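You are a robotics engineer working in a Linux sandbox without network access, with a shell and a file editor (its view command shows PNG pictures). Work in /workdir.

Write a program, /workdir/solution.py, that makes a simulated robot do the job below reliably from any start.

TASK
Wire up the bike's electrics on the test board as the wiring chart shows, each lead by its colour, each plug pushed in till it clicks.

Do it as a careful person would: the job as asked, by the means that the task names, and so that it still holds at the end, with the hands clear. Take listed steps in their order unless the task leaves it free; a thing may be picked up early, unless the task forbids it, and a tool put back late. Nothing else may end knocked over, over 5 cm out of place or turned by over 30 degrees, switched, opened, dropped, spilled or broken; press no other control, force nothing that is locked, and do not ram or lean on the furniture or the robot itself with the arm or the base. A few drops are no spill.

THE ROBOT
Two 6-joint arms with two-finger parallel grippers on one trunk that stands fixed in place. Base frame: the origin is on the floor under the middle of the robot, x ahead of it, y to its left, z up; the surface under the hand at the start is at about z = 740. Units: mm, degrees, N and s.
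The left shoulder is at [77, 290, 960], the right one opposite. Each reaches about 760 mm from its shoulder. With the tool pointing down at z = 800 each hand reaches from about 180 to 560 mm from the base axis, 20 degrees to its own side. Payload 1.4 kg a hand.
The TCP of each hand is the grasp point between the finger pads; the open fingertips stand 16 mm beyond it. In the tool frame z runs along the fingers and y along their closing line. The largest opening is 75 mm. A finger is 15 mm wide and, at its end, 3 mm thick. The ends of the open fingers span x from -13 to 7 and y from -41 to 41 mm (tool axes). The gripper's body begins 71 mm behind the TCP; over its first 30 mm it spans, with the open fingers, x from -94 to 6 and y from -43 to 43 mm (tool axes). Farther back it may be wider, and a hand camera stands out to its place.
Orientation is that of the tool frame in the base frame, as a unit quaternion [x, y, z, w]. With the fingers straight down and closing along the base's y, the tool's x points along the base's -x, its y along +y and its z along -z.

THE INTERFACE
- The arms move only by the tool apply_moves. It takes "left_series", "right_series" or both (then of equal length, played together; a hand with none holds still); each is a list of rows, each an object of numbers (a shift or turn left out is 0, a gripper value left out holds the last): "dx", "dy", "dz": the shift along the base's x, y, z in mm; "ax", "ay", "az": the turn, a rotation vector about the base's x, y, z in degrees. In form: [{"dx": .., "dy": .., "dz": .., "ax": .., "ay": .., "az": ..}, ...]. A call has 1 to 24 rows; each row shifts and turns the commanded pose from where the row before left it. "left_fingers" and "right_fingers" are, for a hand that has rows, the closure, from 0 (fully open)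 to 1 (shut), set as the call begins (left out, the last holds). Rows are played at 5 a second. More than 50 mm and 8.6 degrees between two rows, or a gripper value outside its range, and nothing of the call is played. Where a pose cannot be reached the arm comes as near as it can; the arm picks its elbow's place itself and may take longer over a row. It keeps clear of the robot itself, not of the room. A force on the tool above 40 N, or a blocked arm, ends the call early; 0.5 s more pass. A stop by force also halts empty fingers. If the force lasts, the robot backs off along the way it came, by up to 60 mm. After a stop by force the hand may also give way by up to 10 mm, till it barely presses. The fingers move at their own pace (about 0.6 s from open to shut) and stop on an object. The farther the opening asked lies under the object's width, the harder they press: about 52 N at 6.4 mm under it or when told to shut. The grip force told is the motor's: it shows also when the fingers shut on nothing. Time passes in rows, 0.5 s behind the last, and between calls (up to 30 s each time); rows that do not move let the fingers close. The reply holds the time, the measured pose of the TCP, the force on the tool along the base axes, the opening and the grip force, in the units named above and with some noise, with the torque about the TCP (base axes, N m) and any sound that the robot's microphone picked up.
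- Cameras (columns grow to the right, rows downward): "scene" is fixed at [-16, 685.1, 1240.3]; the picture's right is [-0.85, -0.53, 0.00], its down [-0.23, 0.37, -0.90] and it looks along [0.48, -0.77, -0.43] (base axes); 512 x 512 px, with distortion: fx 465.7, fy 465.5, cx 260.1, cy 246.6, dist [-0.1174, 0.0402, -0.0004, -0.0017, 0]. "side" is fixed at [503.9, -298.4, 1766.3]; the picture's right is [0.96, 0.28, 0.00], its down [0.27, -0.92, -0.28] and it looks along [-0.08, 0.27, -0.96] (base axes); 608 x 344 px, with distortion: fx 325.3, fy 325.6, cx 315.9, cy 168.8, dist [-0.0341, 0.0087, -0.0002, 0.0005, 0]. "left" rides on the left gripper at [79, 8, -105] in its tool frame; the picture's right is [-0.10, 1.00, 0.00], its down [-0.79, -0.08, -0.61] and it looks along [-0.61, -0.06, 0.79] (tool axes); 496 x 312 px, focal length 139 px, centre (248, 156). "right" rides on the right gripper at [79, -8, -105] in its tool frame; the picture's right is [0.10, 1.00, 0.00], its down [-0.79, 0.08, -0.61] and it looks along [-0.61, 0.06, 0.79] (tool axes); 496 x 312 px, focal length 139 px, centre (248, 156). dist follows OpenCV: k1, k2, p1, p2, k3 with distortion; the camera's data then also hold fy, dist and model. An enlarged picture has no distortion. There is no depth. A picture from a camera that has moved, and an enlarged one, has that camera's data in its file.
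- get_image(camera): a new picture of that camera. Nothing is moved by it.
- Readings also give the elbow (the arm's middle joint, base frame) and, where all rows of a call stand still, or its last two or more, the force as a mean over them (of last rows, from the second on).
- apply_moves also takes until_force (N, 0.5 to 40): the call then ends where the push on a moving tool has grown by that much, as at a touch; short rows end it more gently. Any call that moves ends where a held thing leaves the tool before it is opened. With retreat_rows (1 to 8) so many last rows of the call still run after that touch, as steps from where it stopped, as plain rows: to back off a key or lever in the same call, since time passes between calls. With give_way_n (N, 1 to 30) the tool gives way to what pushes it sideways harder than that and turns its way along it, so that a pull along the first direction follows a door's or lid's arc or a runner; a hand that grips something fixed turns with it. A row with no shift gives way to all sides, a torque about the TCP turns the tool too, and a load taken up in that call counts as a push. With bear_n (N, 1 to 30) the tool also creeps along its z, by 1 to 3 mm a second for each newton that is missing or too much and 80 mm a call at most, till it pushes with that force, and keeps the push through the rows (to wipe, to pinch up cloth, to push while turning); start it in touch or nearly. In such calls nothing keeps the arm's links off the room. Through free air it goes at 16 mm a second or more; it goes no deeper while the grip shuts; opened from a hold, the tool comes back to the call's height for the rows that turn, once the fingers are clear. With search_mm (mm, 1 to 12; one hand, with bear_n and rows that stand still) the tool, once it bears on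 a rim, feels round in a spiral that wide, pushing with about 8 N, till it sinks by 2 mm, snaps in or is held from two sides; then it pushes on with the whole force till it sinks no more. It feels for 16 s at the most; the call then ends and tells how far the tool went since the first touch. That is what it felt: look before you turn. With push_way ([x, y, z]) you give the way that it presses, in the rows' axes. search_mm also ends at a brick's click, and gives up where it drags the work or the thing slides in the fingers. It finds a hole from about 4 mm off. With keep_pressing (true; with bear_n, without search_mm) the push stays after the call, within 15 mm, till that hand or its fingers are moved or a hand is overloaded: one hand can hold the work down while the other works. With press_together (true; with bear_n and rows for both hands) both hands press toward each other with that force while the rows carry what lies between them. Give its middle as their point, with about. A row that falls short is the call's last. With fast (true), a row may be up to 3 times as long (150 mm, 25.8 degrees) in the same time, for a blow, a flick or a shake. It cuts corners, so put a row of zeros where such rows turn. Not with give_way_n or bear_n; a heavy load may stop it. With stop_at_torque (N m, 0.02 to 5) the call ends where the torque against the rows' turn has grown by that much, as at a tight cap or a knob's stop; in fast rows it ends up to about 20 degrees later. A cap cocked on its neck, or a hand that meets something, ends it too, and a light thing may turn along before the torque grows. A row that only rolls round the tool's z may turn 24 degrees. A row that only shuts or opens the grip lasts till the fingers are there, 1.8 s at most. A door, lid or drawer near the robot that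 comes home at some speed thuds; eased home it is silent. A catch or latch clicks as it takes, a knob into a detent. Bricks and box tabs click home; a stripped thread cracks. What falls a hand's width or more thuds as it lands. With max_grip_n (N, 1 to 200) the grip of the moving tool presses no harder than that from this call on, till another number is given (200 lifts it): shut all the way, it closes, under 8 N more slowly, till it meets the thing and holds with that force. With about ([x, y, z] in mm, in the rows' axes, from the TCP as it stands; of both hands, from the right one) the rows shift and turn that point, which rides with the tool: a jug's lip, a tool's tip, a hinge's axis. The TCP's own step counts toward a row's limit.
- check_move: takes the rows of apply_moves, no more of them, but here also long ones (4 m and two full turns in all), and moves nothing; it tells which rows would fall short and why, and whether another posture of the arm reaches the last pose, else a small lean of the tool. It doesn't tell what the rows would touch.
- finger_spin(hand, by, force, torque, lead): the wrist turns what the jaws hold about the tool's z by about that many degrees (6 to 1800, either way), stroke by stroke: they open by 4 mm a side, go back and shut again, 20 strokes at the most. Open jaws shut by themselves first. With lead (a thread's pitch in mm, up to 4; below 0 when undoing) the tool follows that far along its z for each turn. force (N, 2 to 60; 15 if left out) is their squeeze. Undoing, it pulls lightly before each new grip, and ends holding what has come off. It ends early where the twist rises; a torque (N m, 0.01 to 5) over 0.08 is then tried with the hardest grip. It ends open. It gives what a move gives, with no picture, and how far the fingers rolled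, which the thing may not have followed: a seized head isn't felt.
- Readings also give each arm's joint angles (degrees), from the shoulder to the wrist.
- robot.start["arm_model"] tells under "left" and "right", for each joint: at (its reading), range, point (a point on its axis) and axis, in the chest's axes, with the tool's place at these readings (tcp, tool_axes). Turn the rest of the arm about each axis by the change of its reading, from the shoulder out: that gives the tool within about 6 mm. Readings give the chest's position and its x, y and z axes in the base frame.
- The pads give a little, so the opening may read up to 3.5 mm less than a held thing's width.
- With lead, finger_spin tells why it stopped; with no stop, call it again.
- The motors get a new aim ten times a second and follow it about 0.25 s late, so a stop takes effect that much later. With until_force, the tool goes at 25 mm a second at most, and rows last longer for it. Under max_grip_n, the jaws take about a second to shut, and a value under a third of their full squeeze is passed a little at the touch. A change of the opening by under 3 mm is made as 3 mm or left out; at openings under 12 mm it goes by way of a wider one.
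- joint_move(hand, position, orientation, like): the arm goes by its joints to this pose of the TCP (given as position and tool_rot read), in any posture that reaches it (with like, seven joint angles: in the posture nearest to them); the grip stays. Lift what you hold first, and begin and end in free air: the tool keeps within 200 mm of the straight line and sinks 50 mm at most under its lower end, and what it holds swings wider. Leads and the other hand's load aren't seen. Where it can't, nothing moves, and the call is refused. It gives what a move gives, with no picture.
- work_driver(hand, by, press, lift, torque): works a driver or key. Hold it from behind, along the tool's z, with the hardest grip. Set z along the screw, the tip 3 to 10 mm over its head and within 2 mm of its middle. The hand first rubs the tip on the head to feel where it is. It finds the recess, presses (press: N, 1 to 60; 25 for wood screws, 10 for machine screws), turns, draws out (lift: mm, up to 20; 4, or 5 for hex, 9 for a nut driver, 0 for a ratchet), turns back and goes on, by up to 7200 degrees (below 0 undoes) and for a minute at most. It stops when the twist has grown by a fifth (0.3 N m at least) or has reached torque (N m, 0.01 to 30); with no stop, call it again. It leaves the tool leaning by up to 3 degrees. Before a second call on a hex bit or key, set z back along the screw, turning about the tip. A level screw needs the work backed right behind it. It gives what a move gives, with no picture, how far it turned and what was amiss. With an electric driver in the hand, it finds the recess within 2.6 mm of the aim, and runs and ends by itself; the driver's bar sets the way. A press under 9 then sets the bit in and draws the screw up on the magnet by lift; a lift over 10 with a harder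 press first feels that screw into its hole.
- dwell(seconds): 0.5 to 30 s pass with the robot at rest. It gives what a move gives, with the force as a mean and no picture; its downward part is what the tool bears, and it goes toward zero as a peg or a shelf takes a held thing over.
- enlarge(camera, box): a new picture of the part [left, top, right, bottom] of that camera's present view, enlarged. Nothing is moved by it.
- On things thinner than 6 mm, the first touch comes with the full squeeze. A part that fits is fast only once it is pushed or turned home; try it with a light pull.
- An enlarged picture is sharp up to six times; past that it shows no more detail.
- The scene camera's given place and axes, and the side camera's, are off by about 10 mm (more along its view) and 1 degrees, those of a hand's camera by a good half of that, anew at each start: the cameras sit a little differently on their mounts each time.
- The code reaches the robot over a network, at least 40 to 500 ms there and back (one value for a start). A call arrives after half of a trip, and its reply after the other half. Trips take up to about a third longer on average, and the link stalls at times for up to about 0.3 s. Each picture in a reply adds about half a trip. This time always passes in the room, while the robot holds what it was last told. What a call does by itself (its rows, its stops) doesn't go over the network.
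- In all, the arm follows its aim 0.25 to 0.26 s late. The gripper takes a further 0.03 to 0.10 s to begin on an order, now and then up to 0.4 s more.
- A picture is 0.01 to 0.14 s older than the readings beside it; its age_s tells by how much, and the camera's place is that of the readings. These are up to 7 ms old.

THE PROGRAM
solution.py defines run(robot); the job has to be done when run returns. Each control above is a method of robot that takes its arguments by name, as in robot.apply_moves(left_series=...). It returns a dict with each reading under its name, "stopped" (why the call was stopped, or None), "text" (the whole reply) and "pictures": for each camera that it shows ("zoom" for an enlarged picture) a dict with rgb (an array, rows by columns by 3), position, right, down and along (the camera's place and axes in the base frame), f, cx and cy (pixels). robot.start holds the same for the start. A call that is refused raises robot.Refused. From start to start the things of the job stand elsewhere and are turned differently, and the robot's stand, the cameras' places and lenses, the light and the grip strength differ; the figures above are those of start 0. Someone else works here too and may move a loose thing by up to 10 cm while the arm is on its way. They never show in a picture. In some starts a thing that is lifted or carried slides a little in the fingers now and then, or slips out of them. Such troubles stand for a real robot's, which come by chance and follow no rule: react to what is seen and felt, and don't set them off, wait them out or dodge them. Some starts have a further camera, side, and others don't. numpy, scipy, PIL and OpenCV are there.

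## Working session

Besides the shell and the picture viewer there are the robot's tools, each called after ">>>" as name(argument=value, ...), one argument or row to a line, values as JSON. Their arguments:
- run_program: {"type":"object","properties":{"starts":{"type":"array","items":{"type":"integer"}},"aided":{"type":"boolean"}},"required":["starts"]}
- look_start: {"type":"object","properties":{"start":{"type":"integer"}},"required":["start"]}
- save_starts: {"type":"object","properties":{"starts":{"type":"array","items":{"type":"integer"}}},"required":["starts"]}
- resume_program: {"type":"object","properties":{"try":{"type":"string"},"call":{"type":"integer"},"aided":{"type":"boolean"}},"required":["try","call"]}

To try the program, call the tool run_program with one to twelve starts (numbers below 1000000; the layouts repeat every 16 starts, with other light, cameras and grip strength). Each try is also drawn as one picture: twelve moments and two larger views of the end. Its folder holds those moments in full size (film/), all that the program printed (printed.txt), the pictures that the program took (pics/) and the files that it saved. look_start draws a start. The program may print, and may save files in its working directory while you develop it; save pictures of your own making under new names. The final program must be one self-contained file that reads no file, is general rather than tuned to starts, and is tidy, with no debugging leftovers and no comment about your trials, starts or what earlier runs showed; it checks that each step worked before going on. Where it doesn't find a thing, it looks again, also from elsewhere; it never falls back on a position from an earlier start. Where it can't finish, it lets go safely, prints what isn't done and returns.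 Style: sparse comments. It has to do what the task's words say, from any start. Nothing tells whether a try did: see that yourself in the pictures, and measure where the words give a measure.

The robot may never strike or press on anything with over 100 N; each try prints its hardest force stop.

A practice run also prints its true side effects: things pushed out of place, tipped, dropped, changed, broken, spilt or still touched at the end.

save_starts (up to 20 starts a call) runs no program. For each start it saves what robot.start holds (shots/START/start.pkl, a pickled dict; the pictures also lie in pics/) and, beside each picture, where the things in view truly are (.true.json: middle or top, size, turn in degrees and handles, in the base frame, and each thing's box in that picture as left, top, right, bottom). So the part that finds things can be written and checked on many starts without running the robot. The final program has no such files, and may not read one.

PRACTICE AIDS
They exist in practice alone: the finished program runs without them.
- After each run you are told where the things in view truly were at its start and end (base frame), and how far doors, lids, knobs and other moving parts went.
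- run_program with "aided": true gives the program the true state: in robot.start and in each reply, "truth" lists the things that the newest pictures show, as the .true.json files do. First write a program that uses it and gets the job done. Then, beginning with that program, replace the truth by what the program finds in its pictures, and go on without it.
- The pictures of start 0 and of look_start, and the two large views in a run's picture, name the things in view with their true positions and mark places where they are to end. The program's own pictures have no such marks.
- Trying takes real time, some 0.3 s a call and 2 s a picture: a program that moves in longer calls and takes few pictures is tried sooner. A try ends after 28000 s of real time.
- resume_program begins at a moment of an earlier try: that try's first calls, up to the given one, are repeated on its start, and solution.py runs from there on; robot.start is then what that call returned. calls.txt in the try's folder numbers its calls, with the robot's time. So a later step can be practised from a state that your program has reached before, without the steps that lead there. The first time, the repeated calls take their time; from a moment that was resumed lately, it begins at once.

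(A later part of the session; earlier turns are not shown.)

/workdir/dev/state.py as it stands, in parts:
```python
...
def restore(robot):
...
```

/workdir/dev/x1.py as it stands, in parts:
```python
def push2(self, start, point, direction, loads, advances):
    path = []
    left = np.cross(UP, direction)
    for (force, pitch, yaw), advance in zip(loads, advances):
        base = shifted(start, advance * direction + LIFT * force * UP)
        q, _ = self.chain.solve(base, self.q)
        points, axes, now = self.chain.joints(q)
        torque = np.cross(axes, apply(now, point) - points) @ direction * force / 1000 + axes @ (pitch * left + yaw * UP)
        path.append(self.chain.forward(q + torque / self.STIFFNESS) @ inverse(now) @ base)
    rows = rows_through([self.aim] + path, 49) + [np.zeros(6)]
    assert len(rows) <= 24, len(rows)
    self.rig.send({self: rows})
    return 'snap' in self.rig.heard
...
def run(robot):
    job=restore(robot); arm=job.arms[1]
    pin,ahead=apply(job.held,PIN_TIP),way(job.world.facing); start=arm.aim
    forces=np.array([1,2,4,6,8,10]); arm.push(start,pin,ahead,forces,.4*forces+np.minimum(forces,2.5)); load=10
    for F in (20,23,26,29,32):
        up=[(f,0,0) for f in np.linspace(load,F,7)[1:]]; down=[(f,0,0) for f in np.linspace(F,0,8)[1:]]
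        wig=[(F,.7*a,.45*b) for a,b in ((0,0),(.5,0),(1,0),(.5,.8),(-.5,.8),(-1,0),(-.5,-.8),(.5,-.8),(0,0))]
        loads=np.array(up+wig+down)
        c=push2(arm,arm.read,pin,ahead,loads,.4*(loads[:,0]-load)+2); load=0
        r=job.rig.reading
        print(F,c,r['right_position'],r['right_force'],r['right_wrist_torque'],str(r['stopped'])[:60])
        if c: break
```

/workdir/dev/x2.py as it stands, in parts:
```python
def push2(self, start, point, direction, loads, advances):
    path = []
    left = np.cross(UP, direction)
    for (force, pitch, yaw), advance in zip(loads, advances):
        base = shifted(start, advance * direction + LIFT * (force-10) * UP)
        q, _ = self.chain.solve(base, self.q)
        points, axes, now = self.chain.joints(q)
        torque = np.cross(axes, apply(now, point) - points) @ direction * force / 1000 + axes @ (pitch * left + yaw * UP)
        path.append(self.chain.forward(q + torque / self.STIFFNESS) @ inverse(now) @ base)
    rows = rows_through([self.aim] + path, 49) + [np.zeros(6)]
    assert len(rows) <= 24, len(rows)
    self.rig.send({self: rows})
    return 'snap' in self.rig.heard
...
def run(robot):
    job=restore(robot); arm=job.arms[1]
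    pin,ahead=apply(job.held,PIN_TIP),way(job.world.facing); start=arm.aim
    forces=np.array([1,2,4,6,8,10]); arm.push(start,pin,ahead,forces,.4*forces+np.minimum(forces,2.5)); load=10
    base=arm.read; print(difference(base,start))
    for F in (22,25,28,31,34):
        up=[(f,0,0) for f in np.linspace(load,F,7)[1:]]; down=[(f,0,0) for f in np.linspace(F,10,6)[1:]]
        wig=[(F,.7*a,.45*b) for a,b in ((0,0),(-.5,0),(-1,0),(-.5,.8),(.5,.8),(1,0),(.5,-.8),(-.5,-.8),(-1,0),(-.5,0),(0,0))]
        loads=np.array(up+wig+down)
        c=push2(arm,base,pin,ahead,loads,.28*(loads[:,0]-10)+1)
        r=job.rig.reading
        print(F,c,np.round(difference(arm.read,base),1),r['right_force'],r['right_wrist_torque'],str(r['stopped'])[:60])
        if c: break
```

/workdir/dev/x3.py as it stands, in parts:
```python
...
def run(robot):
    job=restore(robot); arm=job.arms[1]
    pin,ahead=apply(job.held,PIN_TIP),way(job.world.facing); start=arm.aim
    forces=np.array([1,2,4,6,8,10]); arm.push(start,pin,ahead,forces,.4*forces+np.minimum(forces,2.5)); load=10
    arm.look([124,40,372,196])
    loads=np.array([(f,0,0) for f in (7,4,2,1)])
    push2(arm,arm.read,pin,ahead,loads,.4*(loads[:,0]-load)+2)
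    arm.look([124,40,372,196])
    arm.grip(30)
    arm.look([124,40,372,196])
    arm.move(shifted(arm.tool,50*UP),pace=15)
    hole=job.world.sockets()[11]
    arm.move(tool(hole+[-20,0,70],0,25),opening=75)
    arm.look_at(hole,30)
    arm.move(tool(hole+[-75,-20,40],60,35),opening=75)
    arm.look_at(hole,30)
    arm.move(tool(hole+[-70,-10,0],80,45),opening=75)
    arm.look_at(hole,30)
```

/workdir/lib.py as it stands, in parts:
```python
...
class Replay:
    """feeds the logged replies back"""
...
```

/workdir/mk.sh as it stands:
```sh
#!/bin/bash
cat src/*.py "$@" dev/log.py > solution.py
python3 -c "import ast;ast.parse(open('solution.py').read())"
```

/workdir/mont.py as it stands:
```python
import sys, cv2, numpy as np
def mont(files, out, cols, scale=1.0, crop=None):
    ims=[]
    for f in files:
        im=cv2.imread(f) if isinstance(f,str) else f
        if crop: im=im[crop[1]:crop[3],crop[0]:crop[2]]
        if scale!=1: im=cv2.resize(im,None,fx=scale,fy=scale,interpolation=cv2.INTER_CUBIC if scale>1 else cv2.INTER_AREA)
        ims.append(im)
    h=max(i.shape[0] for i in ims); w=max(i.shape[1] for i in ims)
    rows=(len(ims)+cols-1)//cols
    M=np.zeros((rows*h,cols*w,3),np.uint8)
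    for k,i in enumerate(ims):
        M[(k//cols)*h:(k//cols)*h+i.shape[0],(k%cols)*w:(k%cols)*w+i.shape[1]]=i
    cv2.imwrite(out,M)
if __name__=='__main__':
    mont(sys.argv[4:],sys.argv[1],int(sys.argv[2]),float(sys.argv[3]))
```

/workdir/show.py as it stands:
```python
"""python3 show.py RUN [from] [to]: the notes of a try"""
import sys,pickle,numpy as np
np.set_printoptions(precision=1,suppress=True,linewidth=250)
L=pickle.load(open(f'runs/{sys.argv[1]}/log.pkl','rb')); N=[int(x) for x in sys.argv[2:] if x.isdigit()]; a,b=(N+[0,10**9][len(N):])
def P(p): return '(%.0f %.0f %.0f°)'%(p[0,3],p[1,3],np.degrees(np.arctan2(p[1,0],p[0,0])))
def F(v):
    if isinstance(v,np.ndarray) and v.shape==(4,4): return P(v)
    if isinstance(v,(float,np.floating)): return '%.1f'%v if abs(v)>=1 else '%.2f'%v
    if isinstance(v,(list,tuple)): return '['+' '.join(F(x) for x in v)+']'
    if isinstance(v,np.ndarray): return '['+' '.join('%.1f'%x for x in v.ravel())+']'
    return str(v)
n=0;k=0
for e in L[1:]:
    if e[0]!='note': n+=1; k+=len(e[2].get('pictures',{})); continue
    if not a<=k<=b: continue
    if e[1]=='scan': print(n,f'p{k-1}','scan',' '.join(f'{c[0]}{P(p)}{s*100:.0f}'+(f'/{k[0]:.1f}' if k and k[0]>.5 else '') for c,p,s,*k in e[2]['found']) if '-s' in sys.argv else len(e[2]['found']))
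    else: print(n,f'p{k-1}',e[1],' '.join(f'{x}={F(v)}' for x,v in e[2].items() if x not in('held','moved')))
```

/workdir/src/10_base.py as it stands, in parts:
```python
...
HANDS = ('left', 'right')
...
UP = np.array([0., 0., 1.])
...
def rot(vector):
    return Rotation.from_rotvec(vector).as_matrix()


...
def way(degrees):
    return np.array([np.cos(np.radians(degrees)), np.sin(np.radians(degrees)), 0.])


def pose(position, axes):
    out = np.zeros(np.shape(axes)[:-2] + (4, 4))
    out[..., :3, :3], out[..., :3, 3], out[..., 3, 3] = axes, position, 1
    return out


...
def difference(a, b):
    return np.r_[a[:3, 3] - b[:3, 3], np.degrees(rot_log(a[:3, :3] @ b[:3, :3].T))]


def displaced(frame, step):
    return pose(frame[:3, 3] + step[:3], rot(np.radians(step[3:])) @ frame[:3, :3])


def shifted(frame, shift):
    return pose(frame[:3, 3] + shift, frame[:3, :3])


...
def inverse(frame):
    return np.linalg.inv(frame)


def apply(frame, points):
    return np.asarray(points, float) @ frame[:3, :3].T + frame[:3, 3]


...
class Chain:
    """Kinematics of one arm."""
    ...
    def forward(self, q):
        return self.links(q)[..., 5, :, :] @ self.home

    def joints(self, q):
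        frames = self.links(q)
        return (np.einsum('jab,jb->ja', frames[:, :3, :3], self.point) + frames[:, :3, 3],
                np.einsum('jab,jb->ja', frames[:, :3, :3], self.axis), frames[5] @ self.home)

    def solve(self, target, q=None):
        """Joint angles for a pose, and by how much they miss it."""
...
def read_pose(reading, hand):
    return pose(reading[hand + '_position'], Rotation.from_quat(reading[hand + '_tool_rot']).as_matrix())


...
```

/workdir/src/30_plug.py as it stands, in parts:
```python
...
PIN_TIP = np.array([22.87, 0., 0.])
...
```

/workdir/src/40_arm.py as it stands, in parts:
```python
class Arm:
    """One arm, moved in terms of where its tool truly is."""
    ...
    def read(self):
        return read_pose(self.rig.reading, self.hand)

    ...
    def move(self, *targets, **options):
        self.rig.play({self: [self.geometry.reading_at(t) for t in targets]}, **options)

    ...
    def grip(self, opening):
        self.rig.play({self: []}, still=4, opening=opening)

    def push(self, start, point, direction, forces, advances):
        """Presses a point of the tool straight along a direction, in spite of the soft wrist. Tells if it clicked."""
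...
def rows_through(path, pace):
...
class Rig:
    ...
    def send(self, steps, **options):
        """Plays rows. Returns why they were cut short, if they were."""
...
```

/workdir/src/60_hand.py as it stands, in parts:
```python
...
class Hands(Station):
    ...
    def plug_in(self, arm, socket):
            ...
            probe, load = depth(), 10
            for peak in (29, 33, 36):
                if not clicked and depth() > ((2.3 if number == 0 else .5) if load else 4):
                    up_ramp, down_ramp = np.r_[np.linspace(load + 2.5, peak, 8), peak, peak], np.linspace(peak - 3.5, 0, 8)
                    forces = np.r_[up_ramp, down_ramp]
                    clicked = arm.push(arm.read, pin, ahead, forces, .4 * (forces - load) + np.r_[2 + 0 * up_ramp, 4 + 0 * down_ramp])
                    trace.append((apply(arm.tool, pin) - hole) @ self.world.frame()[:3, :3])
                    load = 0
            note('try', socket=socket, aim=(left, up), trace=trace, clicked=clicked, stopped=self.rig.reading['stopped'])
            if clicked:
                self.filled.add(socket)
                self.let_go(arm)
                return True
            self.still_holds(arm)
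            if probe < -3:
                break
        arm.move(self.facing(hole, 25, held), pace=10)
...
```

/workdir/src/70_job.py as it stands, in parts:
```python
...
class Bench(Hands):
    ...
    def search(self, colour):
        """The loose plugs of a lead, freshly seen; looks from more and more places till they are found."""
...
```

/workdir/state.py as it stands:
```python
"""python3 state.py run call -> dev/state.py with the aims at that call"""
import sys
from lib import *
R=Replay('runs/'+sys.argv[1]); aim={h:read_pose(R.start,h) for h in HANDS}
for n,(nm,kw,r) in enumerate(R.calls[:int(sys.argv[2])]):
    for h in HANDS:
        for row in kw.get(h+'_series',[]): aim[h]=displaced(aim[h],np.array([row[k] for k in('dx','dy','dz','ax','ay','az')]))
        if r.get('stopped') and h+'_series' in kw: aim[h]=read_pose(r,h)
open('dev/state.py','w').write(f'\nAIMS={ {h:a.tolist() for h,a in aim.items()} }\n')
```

View /workdir/v/a.png

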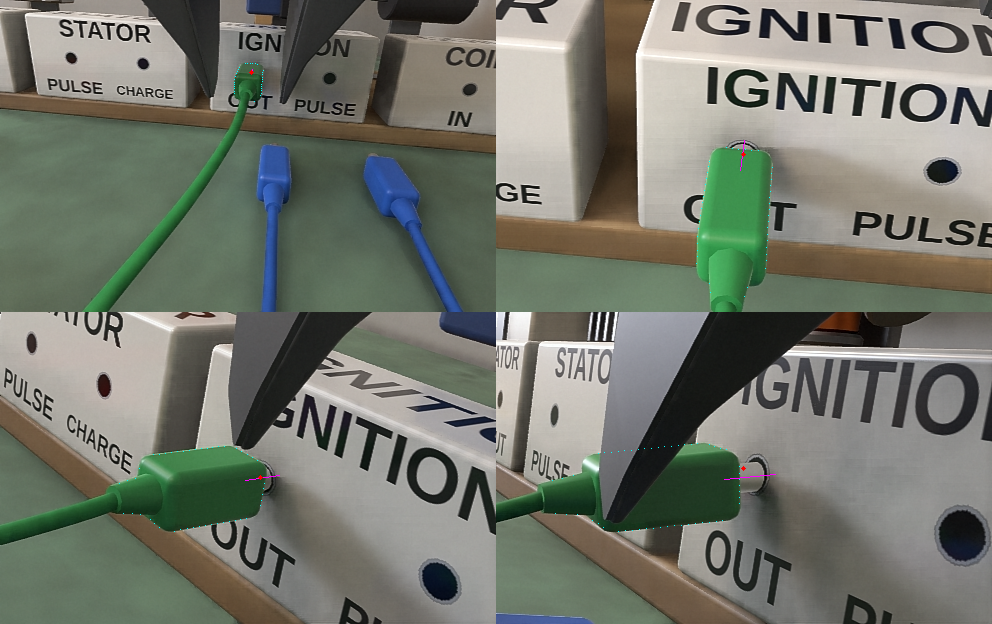

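```bash
cd /workdir && python3 - <<'E'
s=open('dev/x1.py').read()
s=s.replace('LIFT * force * UP','LIFT * (force-10) * UP').replace('LIFT=0.','LIFT=.2').replace('    assert len(rows) <= 24, len(rows)\n','')
a=s.index('    for F in (20')
s=s[:a]+'''    base=arm.read
    def show(t):
        r=job.rig.reading
        print(t,np.round(difference(arm.read,base),1),r['right_force'],r['right_wrist_torque'],r['right_grip_width'],r.get('heard'),str(r['stopped'])[:60])
    show('probe')
    loads=np.array([(f,0,0) for f in (7,4,2,0)])
    push2(arm,base,pin,ahead,loads,.28*(loads[:,0]-10)); show('unload')
    arm.grip(20); show('open')
    arm.move(shifted(arm.tool,-3*ahead)); show('back')
    arm.grip(0); show('shut')
    forces=np.array([1,2,4,6,8,10]); arm.push(arm.read,pin,ahead,forces,.4*forces+np.minimum(forces,2.5)); show('probe')
    base=arm.read
    for F in (22,25,28):
        up=[(f,0,0) for f in np.linspace(load,F,7)[1:]]; down=[(f,0,0) for f in np.linspace(F,10,6)[1:]]
        wig=[(F,.7*a,.45*b) for a,b in ((0,0),(-.5,0),(-1,0),(-.5,.8),(.5,.8),(1,0),(.5,-.8),(-.5,-.8),(-1,0),(-.5,0),(0,0))]
        loads=np.array(up+wig+down)
        c=push2(arm,base,pin,ahead,loads,.28*(loads[:,0]-10)+1)
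        show(F)
        if c: break
'''
open('dev/x2.py','w').write(s)
E
./mk.sh dev/state.py dev/x2.py
```

```text
(no output)
```

>>> resume_program(
  try="017_start6",
  call=110,
)

```text
start 6: the program ran to its end; ended at 166 s after 9 calls; force stops 0; side effects: loom green lead a is still touched; picture: runs/025_start6/film.png
truly, at the start (base frame, mm): white lead middle [384.0, -28.0, 742.0]; white plug middle [472.0, 44.0, 746.0], turned -63.0 degrees; white plug middle [494.0, 1.0, 746.0], turned -63.0 degrees; purple lead middle [308.0, -252.0, 742.0]; purple plug middle [414.0, -214.0, 746.0], turned -83.0 degrees; purple plug middle [420.0, -262.0, 746.0], turned -83.0 degrees; orange lead middle [349.0, 329.0, 742.0]; orange plug middle [459.0, 305.0, 746.0], turned -115.0 degrees; orange plug middle [439.0, 261.0, 746.0], turned -115.0 degrees; red lead middle [368.0, -178.0, 742.0]; red plug middle [478.0, -150.0, 746.0], turned -88.0 degrees; red plug middle [479.0, -198.0, 746.0], turned -88.0 degrees; yellow lead middle [355.0, 128.0, 742.0]; yellow plug middle [467.0, 139.0, 746.0], turned -96.0 degrees; yellow plug middle [462.0, 92.0, 746.0], turned -96.0 degrees; blue lead middle [385.0, -382.0, 742.0]
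truly, at the end (base frame, mm): white lead middle [384.0, -28.0, 742.0]; white plug middle [472.0, 44.0, 746.0], turned -63.0 degrees; white plug middle [494.0, 1.0, 746.0], turned -63.0 degrees; purple lead middle [308.0, -252.0, 742.0]; purple plug middle [414.0, -214.0, 746.0], turned -83.0 degrees; purple plug middle [420.0, -262.0, 746.0], turned -83.0 degrees; orange lead middle [349.0, 329.0, 742.0]; orange plug middle [459.0, 305.0, 746.0], turned -115.0 degrees; orange plug middle [439.0, 261.0, 746.0], turned -115.0 degrees; red lead middle [368.0, -178.0, 742.0]; red plug middle [478.0, -150.0, 746.0], turned -88.0 degrees; red plug middle [479.0, -198.0, 746.0], turned -88.0 degrees; yellow lead middle [355.0, 128.0, 742.0]; yellow plug middle [467.0, 139.0, 746.0], turned -96.0 degrees; yellow plug middle [462.0, 92.0, 746.0], turned -96.0 degrees; blue lead middle [385.0, -382.0, 742.0]
probe [0. 0. 0. 0. 0. 0.] [-13.7, 0.1, 1.6] [-0.02, -0.16, -0.02] 11.9 None None
unload [-2.6 -0.5 -0.6 -0.3  0.6 -0.3] [1.4, -1.7, 3.0] [0.01, -0.13, -0.07] 11.9 None None
open [-2.8 -0.1 -0.8 -0.3  0.5 -0.3] [1.3, 0.5, -0.2] [-0.01, 0.05, -0.02] 19.8 None None
back [-5.9  0.3 -2.7 -0.2  1.  -0.4] [0.2, -0.4, -1.4] [-0.02, -0.03, 0.03] 19.8 None None
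shut [-6.5  0.9 -3.3 -0.2  1.2 -0.4] [-0.9, 0.1, -0.6] [0.03, -0.05, 0.02] 11.9 None None
probe [-4.   1.8 -0.5 -0.4  2.  -0.5] [-14.0, 0.0, -0.2] [0.01, -0.05, -0.02] 11.9 None None
22 [ 0.5  0.3  2.8 -0.3  1.4 -0.4] [-3.5, -2.2, -1.0] [0.05, 0.29, -0.07] 11.9 None None
25 [ 0.8 -0.2  3.6 -0.3  1.3 -0.4] [-10.0, 1.0, 0.1] [-0.1, -0.24, -0.14] 11.9 None None
28 [-2.  -1.2  3.4 -0.5  1.7 -0.7] [-0.9, -0.1, 0.2] [-0.1, -0.16, -0.05] 11.9 None stopped in row 23 (right hand): the arm was blocked; the com
```

```bash
cd /workdir && sed -i "s/hole=job.world.sockets()\[11\]/hole=job.world.sockets()[12]/" dev/x3.py && ./mk.sh dev/state.py dev/x3.py; python3 - <<'E'
import pickle,numpy as np,glob
for d in sorted(glob.glob('runs/01[67]_*')):
    L=pickle.load(open(d+'/log.pkl','rb')); o=[]
    for e in L[1:]:
        if e[0]=='note' and e[1]=='try' and tuple(e[2]['aim'])==(0,0):
            t=np.array(e[2]['trace']); o.append(f"{e[2]['socket']}:"+'/'.join('%.0f'%x for x in t[3:,0])+('*' if e[2]['clicked'] else ''))
    print(d[5:],' '.join(o))
E
```

```text
016_start1 
016_start2 
016_start4 
016_start6 
017_start1 13:2/8/10* 11:1/10/7/4
017_start11 5:1/8/10* 8:1/6/11* 7:-1/8/11* 10:0/8/11* 2:1/11/12*
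017_start2 9:-0/7/9* 12:1/8/11*
017_start4 7:0/5/9* 2:0/7/9* 1:1/8/10*
017_start5 9:0/7/10* 12:0/7/6/6/7 12:0/6/8/10*
017_start6 11:-1/5/4 11:-2/5/4
017_start8 5:-1/6/6* 8:-1/6/7* 9:-0/6/8*
017_start9 9:-1/5/8* 12:-1/6/8* 11:1/8/11* 13:1/7/10* 5:0/6/8*
```

>>> resume_program(
  try="017_start5",
  call=106,
)

```text
start 5: the program ran to its end; ended at 169 s after 13 calls; force stops 0; side effects: loom blue lead a is still touched; picture: runs/026_start5/film.png
truly, at the start (base frame, mm): white lead middle [336.0, 169.0, 742.0]; white plug middle [449.0, 155.0, 746.0], turned -110.0 degrees; white plug middle [432.0, 110.0, 746.0], turned -110.0 degrees; purple lead middle [395.0, -161.0, 742.0]; purple plug middle [498.0, -206.0, 746.0], turned -125.0 degrees; purple plug middle [470.0, -245.0, 746.0], turned -125.0 degrees; orange lead middle [384.0, 396.0, 742.0]; orange plug middle [497.0, 385.0, 746.0], turned -108.0 degrees; orange plug middle [482.0, 339.0, 746.0], turned -108.0 degrees; red lead middle [252.0, -29.0, 741.0]; red plug middle [364.0, -45.0, 746.0], turned -110.0 degrees; red plug middle [348.0, -90.0, 746.0], turned -110.0 degrees; yellow lead middle [336.0, 240.0, 742.0]; yellow plug middle [448.0, 258.0, 746.0], turned -93.0 degrees; yellow plug middle [446.0, 210.0, 746.0], turned -93.0 degrees; blue lead middle [349.0, -338.0, 742.0]
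truly, at the end (base frame, mm): white lead middle [336.0, 169.0, 742.0]; white plug middle [449.0, 155.0, 746.0], turned -110.0 degrees; white plug middle [432.0, 110.0, 746.0], turned -110.0 degrees; purple lead middle [395.0, -161.0, 742.0]; purple plug middle [498.0, -206.0, 746.0], turned -125.0 degrees; purple plug middle [470.0, -245.0, 746.0], turned -125.0 degrees; orange lead middle [384.0, 396.0, 742.0]; orange plug middle [497.0, 385.0, 746.0], turned -108.0 degrees; orange plug middle [482.0, 339.0, 746.0], turned -108.0 degrees; red lead middle [252.0, -29.0, 741.0]; red plug middle [364.0, -45.0, 746.0], turned -110.0 degrees; red plug middle [348.0, -90.0, 746.0], turned -110.0 degrees; yellow lead middle [336.0, 240.0, 742.0]; yellow plug middle [448.0, 258.0, 746.0], turned -93.0 degrees; yellow plug middle [446.0, 210.0, 746.0], turned -93.0 degrees; blue lead middle [431.0, -214.0, 766.0]
```

```bash
cd /workdir && python3 - <<'E'
import glob,cv2
from mont import mont
fs=sorted(glob.glob('runs/026_start5/pics/*zoom.png'))[3:]+sorted(glob.glob('runs/023_start6/pics/*zoom.png'))[3:]
mont([cv2.imread(f)[::-1,::-1][60:260,100:400] for f in fs],'v/a.png',3,1.4)
E
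```

```text
(no output)
```

View /workdir/v/a.png

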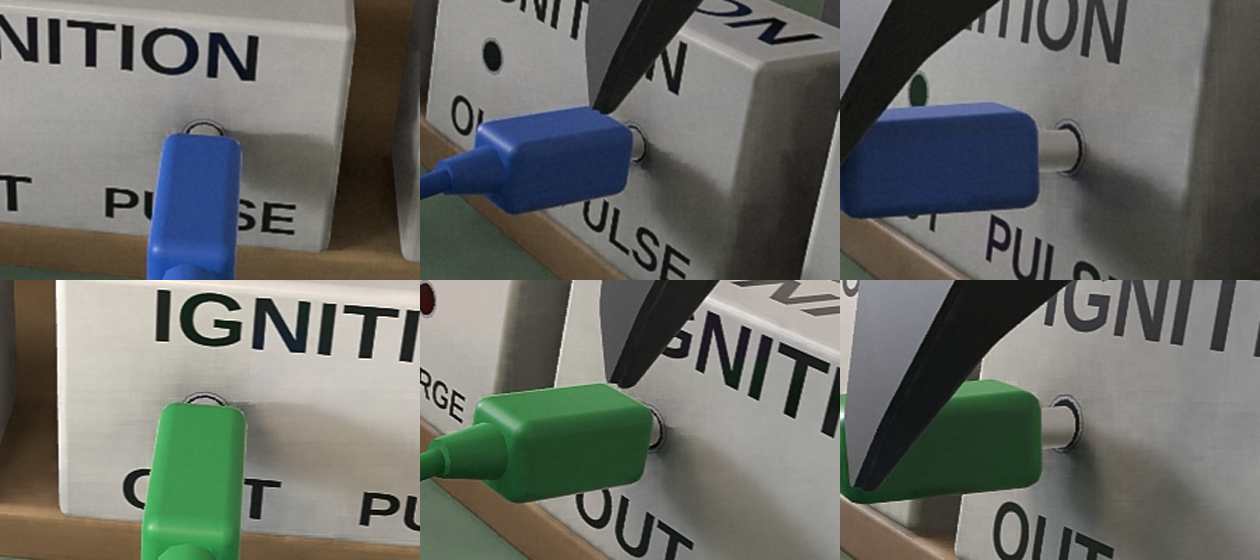

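```bash
cd /workdir && for s in 1 2 4 6; do echo start $s; python3 show.py 016_start$s | grep ' try ' | sed 's/trace=//; s/clicked=//; s/stopped=//' | awk '{print}' | python3 -c "
import sys,re
for l in sys.stdin:
    t=re.findall(r'\[(-?[\d.]+) (-?[\d.]+) (-?[\d.]+)\]',l); print(l.split()[0],l.split()[3],re.search(r'aim=\[.*?\]|attempt=\S+',l).group(0) if re.search(r'aim=\[.*?\]|attempt=\S+',l) else '','/'.join(x[0] for x in t[3:]),'*' if 'True' in l else '', end=' | ')
print()"; done; grep -n "peak\|forces" old/src_016/60_hand.py | head; cat dev/e7.py | head -40
```

```text
start 1
62 socket=12 aim=[0 0 0] -1.3/1.2/7.3/10.2 * | 88 socket=9 aim=[0 0 0] -0.9/-0.2/5.7/8.6 * | 114 socket=8 aim=[0 0 0] -1.4/2.7/7.6/11.4 * | 140 socket=5 aim=[0 0 0] -7.6/-7.1/-4.3/-8.7  | 149 socket=5 aim=[0 2 0] -5.9/-4.8/-0.5/-4.0  | 158 socket=5 aim=[0 -2 0] -4.9/-4.5/-1.2/-4.1  | 167 socket=5 aim=[2 0 0] -5.2/-4.7/-1.3/-3.6  | 176 socket=5 aim=[-2 0 0] -7.1/-7.0/-4.1/-7.1  | 205 socket=5 aim=[0 0 0] -1.7/0.5/6.9/8.1 * | 234 socket=11 aim=[0 0 0] -1.0/1.7/8.0/11.1 * | 266 socket=13 aim=[0 0 0] -2.7/2.0/9.2/12.2 * | 293 socket=3 aim=[0 0 0] -2.0/1.1/7.6/9.3 * | 318 socket=6 aim=[0 0 0] -1.1/0.5/8.0/8.7 * | 453 socket=7 aim=[0 0 0] -2.5/-2.3/3.8/1.4  | 462 socket=7 aim=[0 2 0] -3.3/-2.0/3.5/4.8 * | 490 socket=10 aim=[0 0 0] -2.4/1.6/7.8/10.7 * | 
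start 2
155 socket=4 aim=[0 0 0] -1.7/-0.2/6.5/8.6 * | 341 socket=8 aim=[0 0 0] -2.5/0.4/7.3/9.9 * | 462 socket=7 aim=[0 0 0] -0.5/1.4/9.4/10.5 * | 560 socket=10 aim=[0 0 0] -2.1/-1.3/4.6/7.2 * | 
start 4
61 socket=12 aim=[0 0 0] -2.6/-0.8/5.6/8.0 * | 226 socket=4 aim=[0 0 0] -0.3/0.5/7.0/8.0 * | 317 socket=0 aim=[0 0 0] -2.0/-0.9/1.6/2.7  | 325 socket=0 aim=[0 2 0] -3.1/0.1/5.3/7.5 * | 470 socket=3 aim=[0 0 0] -1.3/2.6/10.5/11.8 * | 
start 6
512 socket=12 aim=[0 0 0] -2.0/-0.8/5.5/7.5 * | 719 socket=8 aim=[0 0 0] -1.9/1.9/8.0/11.3 * | 771 socket=5 aim=[0 0 0] -1.3/-0.2/3.1/8.5 * | 
143:            forces = np.array([1, 2, 4, 6, 8, 10])
144:            clicked = arm.push(arm.aim, pin, ahead, forces, .4 * forces + np.minimum(forces, 2.5))
146:            for peak in (25, 31):
148:                    forces = np.r_[np.linspace(12, peak, 7), peak, peak, np.linspace(peak - 3, 0, 8)]
149:                    clicked = arm.push(arm.read, pin, ahead, forces, .4 * (forces - 10 * (peak == 25)) + 2)


STIFFNESS = np.array([80, 80, 80, 15, 10, 10.])
def run(robot):
    rig = Rig(robot)
    L = rig.left
    L.aim = np.array(AIMS['left'])
    p0 = L.read
    pin = apply(inverse(p0), apply(p0, [0, 0, 11]) + [20, 0, 0])
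    def press(target, force):
        q, _ = L.chain.solve(target, L.q)
        points, axes, now = L.chain.joints(q)
        torque = np.cross(axes, apply(now, pin) - points) @ force / 1000
        return L.chain.forward(q + torque / STIFFNESS) @ inverse(now) @ target
    def show(tag, r):
        extra = [l for l in r['text'].split('\n') if not l.startswith(('left', 'right', 'chest', 't:', 'truth'))]
        print(tag, r['t'], difference(L.read, p0).round(1), r.get('left_mean force'), extra)
    def tr():
        r = robot.enlarge(camera='left', box=[200, 110, 284, 163])
        print([(t['centre'], t['tilt'], t['yaw']) for t in r.get('truth', []) if t['name'] == 'white plug' and t['centre'][2] > 755])
    for top in (22, 25, 28, 31):
        base = shifted(p0, [top * .35, 0, 0])
        F = list(np.linspace(6, top, 8)) + [top] * 3 + list(np.linspace(top, 3, 7))
        r = rig.play({L: [press(shifted(p0, [f * .35, 0, 0]), np.array([f, 0, 0])) for f in F]}, pace=50, still=2)
        show(top, r)
        tr()
        if 'click' in r['text']:
            break
```

```bash
cd /workdir && cat > t39.py <<'E'
from lib import *
import glob
for d in sorted(glob.glob('runs/017_*')):
    R=Replay(d); aim={h:read_pose(R.start,h) for h in HANDS}; C={h:Chain(R.start,h) for h in HANDS}; bad=set()
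    for n,(nm,kw,r) in enumerate(R.calls,1):
        if 'refused' in r: continue
        for h in HANDS:
            if h+'_series' not in kw: continue
            for row in kw[h+'_series']: aim[h]=displaced(aim[h],np.array([row[k] for k in('dx','dy','dz','ax','ay','az')]))
            rd=read_pose(r,h)
            if r.get('stopped') or 'out of reach' in r['text']: bad.add(h)
            if h not in bad and np.linalg.norm(difference(aim[h],rd)[:3])>45:
                q=np.radians(r[h+'_joint angles'])[Chain.JOINTS]; c=C[h]
                q0,_=c.solve(rd,q); q1,_=c.solve(aim[h],q)
                pts,ax,now=c.joints(q0); F=np.array(r[h+'_force']); T=np.array(r[h+'_wrist_torque'])
                tau=np.cross(ax,now[:3,3]-pts)@F/1000+ax@T
                print(d[9:],n,h[0],'F',F,'T',T,'tau',-tau,'K*dq',(q1-q0)*Arm.STIFFNESS,'|',r.get(h+'_mean force'))
E
python3 t39.py
```

```text
start1 73 r F [-7.2 -1.  -0.6] T [0.11 0.19 0.03] tau [ 1.57 -1.58 -2.76 -1.68 -0.5   0.01] K*dq [ 1.85 -0.84 -3.34 -2.6  -0.4   0.04] | [-9.72, 0.13, -1.79]
start1 115 r F [-9.1 -0.5 -0.3] T [ 0.01  0.04 -0.07] tau [ 0.69 -1.72 -3.65 -2.07 -0.25 -0.03] K*dq [ 0.28 -0.77 -3.48 -2.62 -0.17 -0.02] | [-13.15, 0.48, -0.21]
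start11 67 r F [-10.4  -0.7  -0.2] T [ 0.05 -0.07 -0.06] tau [-1.96 -1.56 -3.39 -1.99  0.58 -0.02] K*dq [-2.39 -0.94 -3.51 -2.08  0.63 -0.02] | [-10.92, 0.05, 0.03]
start11 105 r F [-12.1  -0.5  -2.9] T [ 0.01  0.01 -0.03] tau [-0.62 -3.28 -5.55 -2.94  0.23  0.03] K*dq [-0.88 -0.81 -4.8  -2.3   0.28 -0.02] | [-12.69, -0.03, -2.58]
start11 156 r F [-8.9  0.9 -1.4] T [0.02 0.11 0.05] tau [-1.49 -2.11 -3.72 -2.06  0.57  0.01] K*dq [-1.07 -1.18 -3.78 -2.3   0.4  -0.03] | [-8.64, 0.01, -1.31]
start11 179 r F [-8.6 -0.2 -0.6] T [0.03 0.06 0.  ] tau [ 0.37 -1.74 -3.58 -1.98 -0.1   0.01] K*dq [ 0.57 -1.41 -3.23 -2.56 -0.04  0.03] | [-11.51, 0.06, -1.48]
start11 210 r F [-10.3  -0.2  -1.7] T [-0.03  0.05 -0.01] tau [-3.74 -2.26 -2.85 -1.91  1.05  0.06] K*dq [-3.44 -0.64 -2.95 -1.6   1.01 -0.01] | [-14.62, -5.41, -1.53]
start2 63 r F [-11.9   0.5  -0.2] T [ 0.01 -0.03 -0.05] tau [-2.07 -1.81 -4.2  -2.27  0.72 -0.06] K*dq [-2.01 -0.76 -4.11 -2.2   0.62 -0.01] | [-12.96, -0.62, 0.36]
start4 67 r F [-11.2  -1.   -1.5] T [ 0.03  0.07 -0.02] tau [-0.88 -2.46 -4.87 -2.6   0.37  0.02] K*dq [-0.96 -0.44 -4.72 -2.29  0.37  0.04] | [-11.7, -1.51, -2.6]
start4 211 l F [-11.8   1.7  -0.3] T [0.09 0.14 0.  ] tau [-1.27 -2.14 -4.73 -2.67  0.41  0.13] K*dq [-1.71 -0.73 -2.67 -2.61  0.55 -0.03] | [-12.54, 1.52, -0.46]
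start5 66 r F [-17.7  -3.    2.3] T [ 0.1  -0.06 -0.02] tau [-1.41 -1.84 -5.88 -3.57  0.42  0.03] K*dq [-1.68 -1.06 -3.2  -2.47  0.49 -0.02] | [-12.39, -0.98, 0.47]
start5 107 r F [-9.7 -0.3  0.9] T [-0.03 -0.01  0.  ] tau [ 0.04 -1.26 -3.55 -2.04 -0.04  0.01] K*dq [-0.31 -0.81 -3.63 -2.72  0.03 -0.03] | [-11.21, 0.11, 0.29]
start8 64 r F [-12.1  -1.4   1. ] T [ 0.   -0.05 -0.02] tau [-3.98 -0.97 -2.65 -1.97  1.08  0.08] K*dq [-4.58 -0.95 -1.75 -2.09  1.04 -0.07] | [-12.53, -1.79, 0.66]
start8 106 r F [-11.9  -0.3   0.3] T [-0.07  0.17  0.04] tau [-2.6  -1.75 -4.03 -2.42  0.94  0.11] K*dq [-3.13 -0.7  -3.39 -2.23  0.74 -0.08] | [-11.88, -0.8, -0.99]
start8 195 r F [-10.6   0.5  -1.4] T [-0.02  0.11 -0.02] tau [-1.9  -2.25 -4.28 -2.33  0.75  0.  ] K*dq [-2.27 -1.42 -3.19 -2.42  0.6  -0.13] | [-10.96, 0.3, -1.31]
start9 64 r F [-9.2 -0.7  1. ] T [0.05 0.07 0.  ] tau [-0.23 -1.18 -3.36 -1.98  0.1   0.02] K*dq [-0.12 -1.07 -3.1  -2.85  0.21  0.03] | [-11.13, -0.73, 1.05]
start9 105 r F [-9.8  0.3  0.3] T [ 0.01 -0.09  0.01] tau [ 0.7  -1.43 -3.58 -2.01 -0.2  -0.  ] K*dq [ 1.4  -1.42 -3.3  -2.65 -0.27  0.02] | [-9.7, -0.54, -0.2]
start9 147 r F [-11.7  -1.5  -1.4] T [0.02 0.05 0.01] tau [ 1.18 -2.61 -4.97 -2.71 -0.41  0.08] K*dq [ 0.86 -1.5  -3.51 -2.51 -0.16  0.04] | [-11.62, -0.09, -3.11]
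start9 172 r F [-7.3 -0.9 -1.4] T [ 0.09  0.32 -0.06] tau [ 1.64 -2.06 -3.18 -1.9  -0.61 -0.05] K*dq [ 2.01 -1.65 -2.24 -2.59 -0.56  0.04] | [-9.78, 0.15, -1.7]
start9 206 r F [-11.5  -0.9   0. ] T [-0.02  0.03 -0.05] tau [-2.69 -1.69 -3.43 -2.23  0.74  0.03] K*dq [-2.56 -0.65 -3.06 -2.18  0.72  0.03] | [-11.7, -1.21, -0.66]
```

```bash
cd /workdir && python3 - <<'E'
s=open('dev/x2.py').read()
a=s.index("    loads=np.array([(f,0,0) for f in (7,4,2,0)])")
s=s[:a]+'''    F=27; load=8
    for my in (0,.35,-.35,.7,-.7):
        up=[(f,0,0) for f in np.linspace(10,F,6)[1:]]; down=[(f,0,0) for f in np.linspace(F,8,6)[1:]]
        wig=[(F,a,my) for a in (.3,0,-.3,-.6,-.9,-1.2,-1.5,-1.5,-1.1,-.7,-.3,0)]
        loads=np.array(up+wig+down)
        c=push2(arm,base,pin,ahead,loads,.28*(loads[:,0]-10)+1)
        show(my)
        if c: break
'''
open('dev/x4.py','w').write(s)
E
./mk.sh dev/state.py dev/x4.py
```

```text
(no output)
```

>>> resume_program(
  try="017_start6",
  call=110,
)

```text
start 6: the program ran to its end; ended at 157 s after 6 calls; force stops 0; side effects: loom green lead a is still touched; picture: runs/027_start6/film.png
truly, at the start (base frame, mm): white lead middle [384.0, -28.0, 742.0]; white plug middle [472.0, 44.0, 746.0], turned -63.0 degrees; white plug middle [494.0, 1.0, 746.0], turned -63.0 degrees; purple lead middle [308.0, -252.0, 742.0]; purple plug middle [414.0, -214.0, 746.0], turned -83.0 degrees; purple plug middle [420.0, -262.0, 746.0], turned -83.0 degrees; orange lead middle [349.0, 329.0, 742.0]; orange plug middle [459.0, 305.0, 746.0], turned -115.0 degrees; orange plug middle [439.0, 261.0, 746.0], turned -115.0 degrees; red lead middle [368.0, -178.0, 742.0]; red plug middle [478.0, -150.0, 746.0], turned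 -88.0 degrees; red plug middle [479.0, -198.0, 746.0], turned -88.0 degrees; yellow lead middle [355.0, 128.0, 742.0]; yellow plug middle [467.0, 139.0, 746.0], turned -96.0 degrees; yellow plug middle [462.0, 92.0, 746.0], turned -96.0 degrees; blue lead middle [385.0, -382.0, 742.0]
truly, at the end (base frame, mm): white lead middle [384.0, -28.0, 742.0]; white plug middle [472.0, 44.0, 746.0], turned -63.0 degrees; white plug middle [494.0, 1.0, 746.0], turned -63.0 degrees; purple lead middle [308.0, -252.0, 742.0]; purple plug middle [414.0, -214.0, 746.0], turned -83.0 degrees; purple plug middle [420.0, -262.0, 746.0], turned -83.0 degrees; orange lead middle [349.0, 329.0, 742.0]; orange plug middle [459.0, 305.0, 746.0], turned -115.0 degrees; orange plug middle [439.0, 261.0, 746.0], turned -115.0 degrees; red lead middle [368.0, -178.0, 742.0]; red plug middle [478.0, -150.0, 746.0], turned -88.0 degrees; red plug middle [479.0, -198.0, 746.0], turned -88.0 degrees; yellow lead middle [355.0, 128.0, 742.0]; yellow plug middle [467.0, 139.0, 746.0], turned -96.0 degrees; yellow plug middle [462.0, 92.0, 746.0], turned -96.0 degrees; blue lead middle [385.0, -382.0, 742.0]
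probe [0. 0. 0. 0. 0. 0.] [-13.7, 0.1, 1.6] [-0.02, -0.16, -0.02] 11.9 None None
0 [-0.9 -0.3  4.8 -0.2  2.7 -0.3] [-5.3, 0.6, -3.6] [-0.04, -0.01, 0.02] 11.9 None stopped in row 14 (right hand): the arm was blocked; the com
0.35 [-1.1 -0.6  4.4 -0.2  2.5  0.5] [-2.9, 0.1, -1.2] [-0.08, 0.18, -0.01] 11.9 None stopped in row 13 (right hand): the arm was blocked; the com
-0.35 [-1.   0.   4.7  0.6  2.7 -1.1] [-1.8, 0.2, -2.3] [-0.03, 0.23, -0.01] 11.9 None stopped in row 13 (right hand): the arm was blocked; the com
0.7 [-1.  -1.2  4.5 -0.8  2.4  2.2] [-2.7, 0.7, -2.5] [-0.04, 0.17, -0.03] 11.9 None stopped in row 13 (right hand): the arm was blocked; the com
-0.7 [-1.   0.5  5.   1.3  2.4 -2.5] [-1.1, 0.9, -1.2] [-0.01, 0.14, -0.02] 11.9 None stopped in row 13 (right hand): the arm was blocked; the com
```

```bash
cd /workdir && python3 - <<'E'
s=open('dev/x2.py').read()
a=s.index("    loads=np.array([(f,0,0) for f in (7,4,2,0)])")
s=s[:a]+'''    for F,m in ((14,0),(18,0),(22,0),(22,-1),(22,-2),(18,-2),(14,-2),(14,0),(26,0),(29,0)):
        up=[(f,m*f/F,0) for f in np.linspace(2,F,9)[1:]]
        loads=np.array(up+[(F,m,0)]*4)
        c=push2(arm,base,pin,ahead,loads,.28*(loads[:,0]-10)+1)
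        r=job.rig.reading
        print(F,m,np.round(difference(arm.read,base),1),r.get('right_mean force'),r.get('heard'),str(r['stopped'])[11:50])
        if c: break
'''
open('dev/x4.py','w').write(s)
E
./mk.sh dev/state.py dev/x4.py
```

```text
(no output)
```

>>> resume_program(
  try="017_start6",
  call=110,
)

```text
start 6: the program ran to its end; ended at 177 s after 11 calls; force stops 1, the hardest at 40 N; side effects: loom green lead a is still touched; picture: runs/028_start6/film.png
truly, at the start (base frame, mm): white lead middle [384.0, -28.0, 742.0]; white plug middle [472.0, 44.0, 746.0], turned -63.0 degrees; white plug middle [494.0, 1.0, 746.0], turned -63.0 degrees; purple lead middle [308.0, -252.0, 742.0]; purple plug middle [414.0, -214.0, 746.0], turned -83.0 degrees; purple plug middle [420.0, -262.0, 746.0], turned -83.0 degrees; orange lead middle [349.0, 329.0, 742.0]; orange plug middle [459.0, 305.0, 746.0], turned -115.0 degrees; orange plug middle [439.0, 261.0, 746.0], turned -115.0 degrees; red lead middle [368.0, -178.0, 742.0]; red plug middle [478.0, -150.0, 746.0], turned -88.0 degrees; red plug middle [479.0, -198.0, 746.0], turned -88.0 degrees; yellow lead middle [355.0, 128.0, 742.0]; yellow plug middle [467.0, 139.0, 746.0], turned -96.0 degrees; yellow plug middle [462.0, 92.0, 746.0], turned -96.0 degrees; blue lead middle [385.0, -382.0, 742.0]
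truly, at the end (base frame, mm): white lead middle [384.0, -28.0, 742.0]; white plug middle [472.0, 44.0, 746.0], turned -63.0 degrees; white plug middle [494.0, 1.0, 746.0], turned -63.0 degrees; purple lead middle [308.0, -252.0, 742.0]; purple plug middle [414.0, -214.0, 746.0], turned -83.0 degrees; purple plug middle [420.0, -262.0, 746.0], turned -83.0 degrees; orange lead middle [349.0, 329.0, 742.0]; orange plug middle [459.0, 305.0, 746.0], turned -115.0 degrees; orange plug middle [439.0, 261.0, 746.0], turned -115.0 degrees; red lead middle [368.0, -178.0, 742.0]; red plug middle [478.0, -150.0, 746.0], turned -88.0 degrees; red plug middle [479.0, -198.0, 746.0], turned -88.0 degrees; yellow lead middle [355.0, 128.0, 742.0]; yellow plug middle [467.0, 139.0, 746.0], turned -96.0 degrees; yellow plug middle [462.0, 92.0, 746.0], turned -96.0 degrees; blue lead middle [385.0, -382.0, 742.0]
probe [0. 0. 0. 0. 0. 0.] [-15.1, 0.3, 1.0] [0.0, -0.12, -0.01] 11.9 None None
14 0 [ 1.1  0.5  1.7 -0.2  0.5 -0.1] [-14.02, -0.64, -4.05] None 
18 0 [-2.1 -0.7  0.6 -0.5  1.3 -0.5] [-16.72, -0.53, -4.81] None row 14 (right hand): the arm was blocke
22 0 [-1.  -0.2  2.7 -0.2  1.3 -0.2] [-22.89, -0.52, -4.26] None row 13 (right hand): the arm was blocke
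22 -1 [-1.2 -0.7  3.6  0.2  1.8 -0.2] [-25.95, 0.4, -2.6] None row 14 (right hand): the arm was blocke
22 -2 [-1.2 -0.4  3.8  0.2  1.7 -0.2] [-31.45, -0.75, -4.74] None row 12 (right hand): the arm was blocke
18 -2 [-1.3 -0.9  3.3  0.4  1.  -0.2] [-22.74, -0.52, -2.77] None row 14 (right hand): the arm was blocke
14 -2 [-1.3 -1.   3.1  0.2  0.5 -0.3] [-23.38, 0.03, -2.58] None row 14 (right hand): the arm was blocke
14 0 [ 2.4  0.6  4.5  0.3 -0.1  0.2] [-16.33, -0.27, -1.63] None 
26 0 [-0.9 -0.4  5.2  0.1  2.4 -0.1] [-25.18, -0.97, -1.29] None row 14 (right hand): the arm was blocke
29 0 [-0.7 -0.6  5.7  0.1  2.4 -0.1] [-41.59, -0.4, -0.32] None row 11 (right hand): the force on the t
```

```bash
cd /workdir && cat > dev/x5.py <<'E'

def push3(self, start, point, direction, loads, lift=.1):
    path = []
    left = np.cross(UP, direction)
    for force, pitch, yaw in loads:
        pivot = apply(start, point)
        axes = rot(np.radians(pitch * left + yaw * UP))
        base = pose(pivot + axes @ (start[:3, 3] - pivot) + (force - 10) * (.28 * direction + lift * UP) + direction, axes @ start[:3, :3])
        q, _ = self.chain.solve(base, self.q)
        points, axes, now = self.chain.joints(q)
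        torque = np.cross(axes, apply(now, point) - points) @ direction * force / 1000
        path.append(self.chain.forward(q + torque / self.STIFFNESS) @ inverse(now) @ base)
    rows = rows_through([self.aim] + path, 49) + [np.zeros(6)]
    self.rig.send({self: rows})
    return 'snap' in self.rig.heard
def run(robot):
    job=restore(robot); arm=job.arms[1]
    pin,ahead=apply(job.held,PIN_TIP),way(job.world.facing); start=arm.aim
    forces=np.array([1,2,4,6,8,10]); arm.push(start,pin,ahead,forces,.4*forces+np.minimum(forces,2.5)); load=10
    base=arm.read
    for F,p,y in [(F,p,0) for F in (22,26) for p in (-1.5,-3,-4.5,1.5)]+[(26,-2.5,2),(26,-2.5,-2)]:
        up=[(f,p*f/F,y*f/F) for f in np.linspace(8,F,6)[1:]]; down=[(f,p*f/F,y*f/F) for f in np.linspace(F,8,6)[1:]]
        c=push3(arm,base,pin,ahead,up+[(F,p,y)]*6+down)
        r=job.rig.reading
        print(F,p,y,np.round(difference(arm.read,base),1),r.get('heard'),str(r['stopped'])[11:50])
        if c: break
E
./mk.sh dev/state.py dev/x5.py
```

```text
(no output)
```

>>> resume_program(
  try="017_start6",
  call=110,
)

```text
start 6: the program ran to its end; ended at 154 s after 4 calls; force stops 0; side effects: loom green lead a is still touched; picture: runs/029_start6/film.png
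truly, at the start (base frame, mm): white lead middle [384.0, -28.0, 742.0]; white plug middle [472.0, 44.0, 746.0], turned -63.0 degrees; white plug middle [494.0, 1.0, 746.0], turned -63.0 degrees; purple lead middle [308.0, -252.0, 742.0]; purple plug middle [414.0, -214.0, 746.0], turned -83.0 degrees; purple plug middle [420.0, -262.0, 746.0], turned -83.0 degrees; orange lead middle [349.0, 329.0, 742.0]; orange plug middle [459.0, 305.0, 746.0], turned -115.0 degrees; orange plug middle [439.0, 261.0, 746.0], turned -115.0 degrees; red lead middle [368.0, -178.0, 742.0]; red plug middle [478.0, -150.0, 746.0], turned -88.0 degrees; red plug middle [479.0, -198.0, 746.0], turned -88.0 degrees; yellow lead middle [355.0, 128.0, 742.0]; yellow plug middle [467.0, 139.0, 746.0], turned -96.0 degrees; yellow plug middle [462.0, 92.0, 746.0], turned -96.0 degrees; blue lead middle [385.0, -382.0, 742.0]
truly, at the end (base frame, mm): white lead middle [384.0, -28.0, 742.0]; white plug middle [472.0, 44.0, 746.0], turned -63.0 degrees; white plug middle [494.0, 1.0, 746.0], turned -63.0 degrees; purple lead middle [308.0, -252.0, 742.0]; purple plug middle [414.0, -214.0, 746.0], turned -83.0 degrees; purple plug middle [420.0, -262.0, 746.0], turned -83.0 degrees; orange lead middle [349.0, 329.0, 742.0]; orange plug middle [459.0, 305.0, 746.0], turned -115.0 degrees; orange plug middle [439.0, 261.0, 746.0], turned -115.0 degrees; red lead middle [368.0, -178.0, 742.0]; red plug middle [478.0, -150.0, 746.0], turned -88.0 degrees; red plug middle [479.0, -198.0, 746.0], turned -88.0 degrees; yellow lead middle [355.0, 128.0, 742.0]; yellow plug middle [467.0, 139.0, 746.0], turned -96.0 degrees; yellow plug middle [462.0, 92.0, 746.0], turned -96.0 degrees; blue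 lead middle [385.0, -382.0, 742.0]
22 -1.5 0 [ 0.3  0.5  1.1 -0.4  0.3 -0.2] None 
22 -3 0 [ 2.6  0.7  1.1 -0.4 -1.2 -0.1] None 
22 -4.5 0 [ 3.9  0.6  1.  -0.1 -2.  -0.1] snap
```

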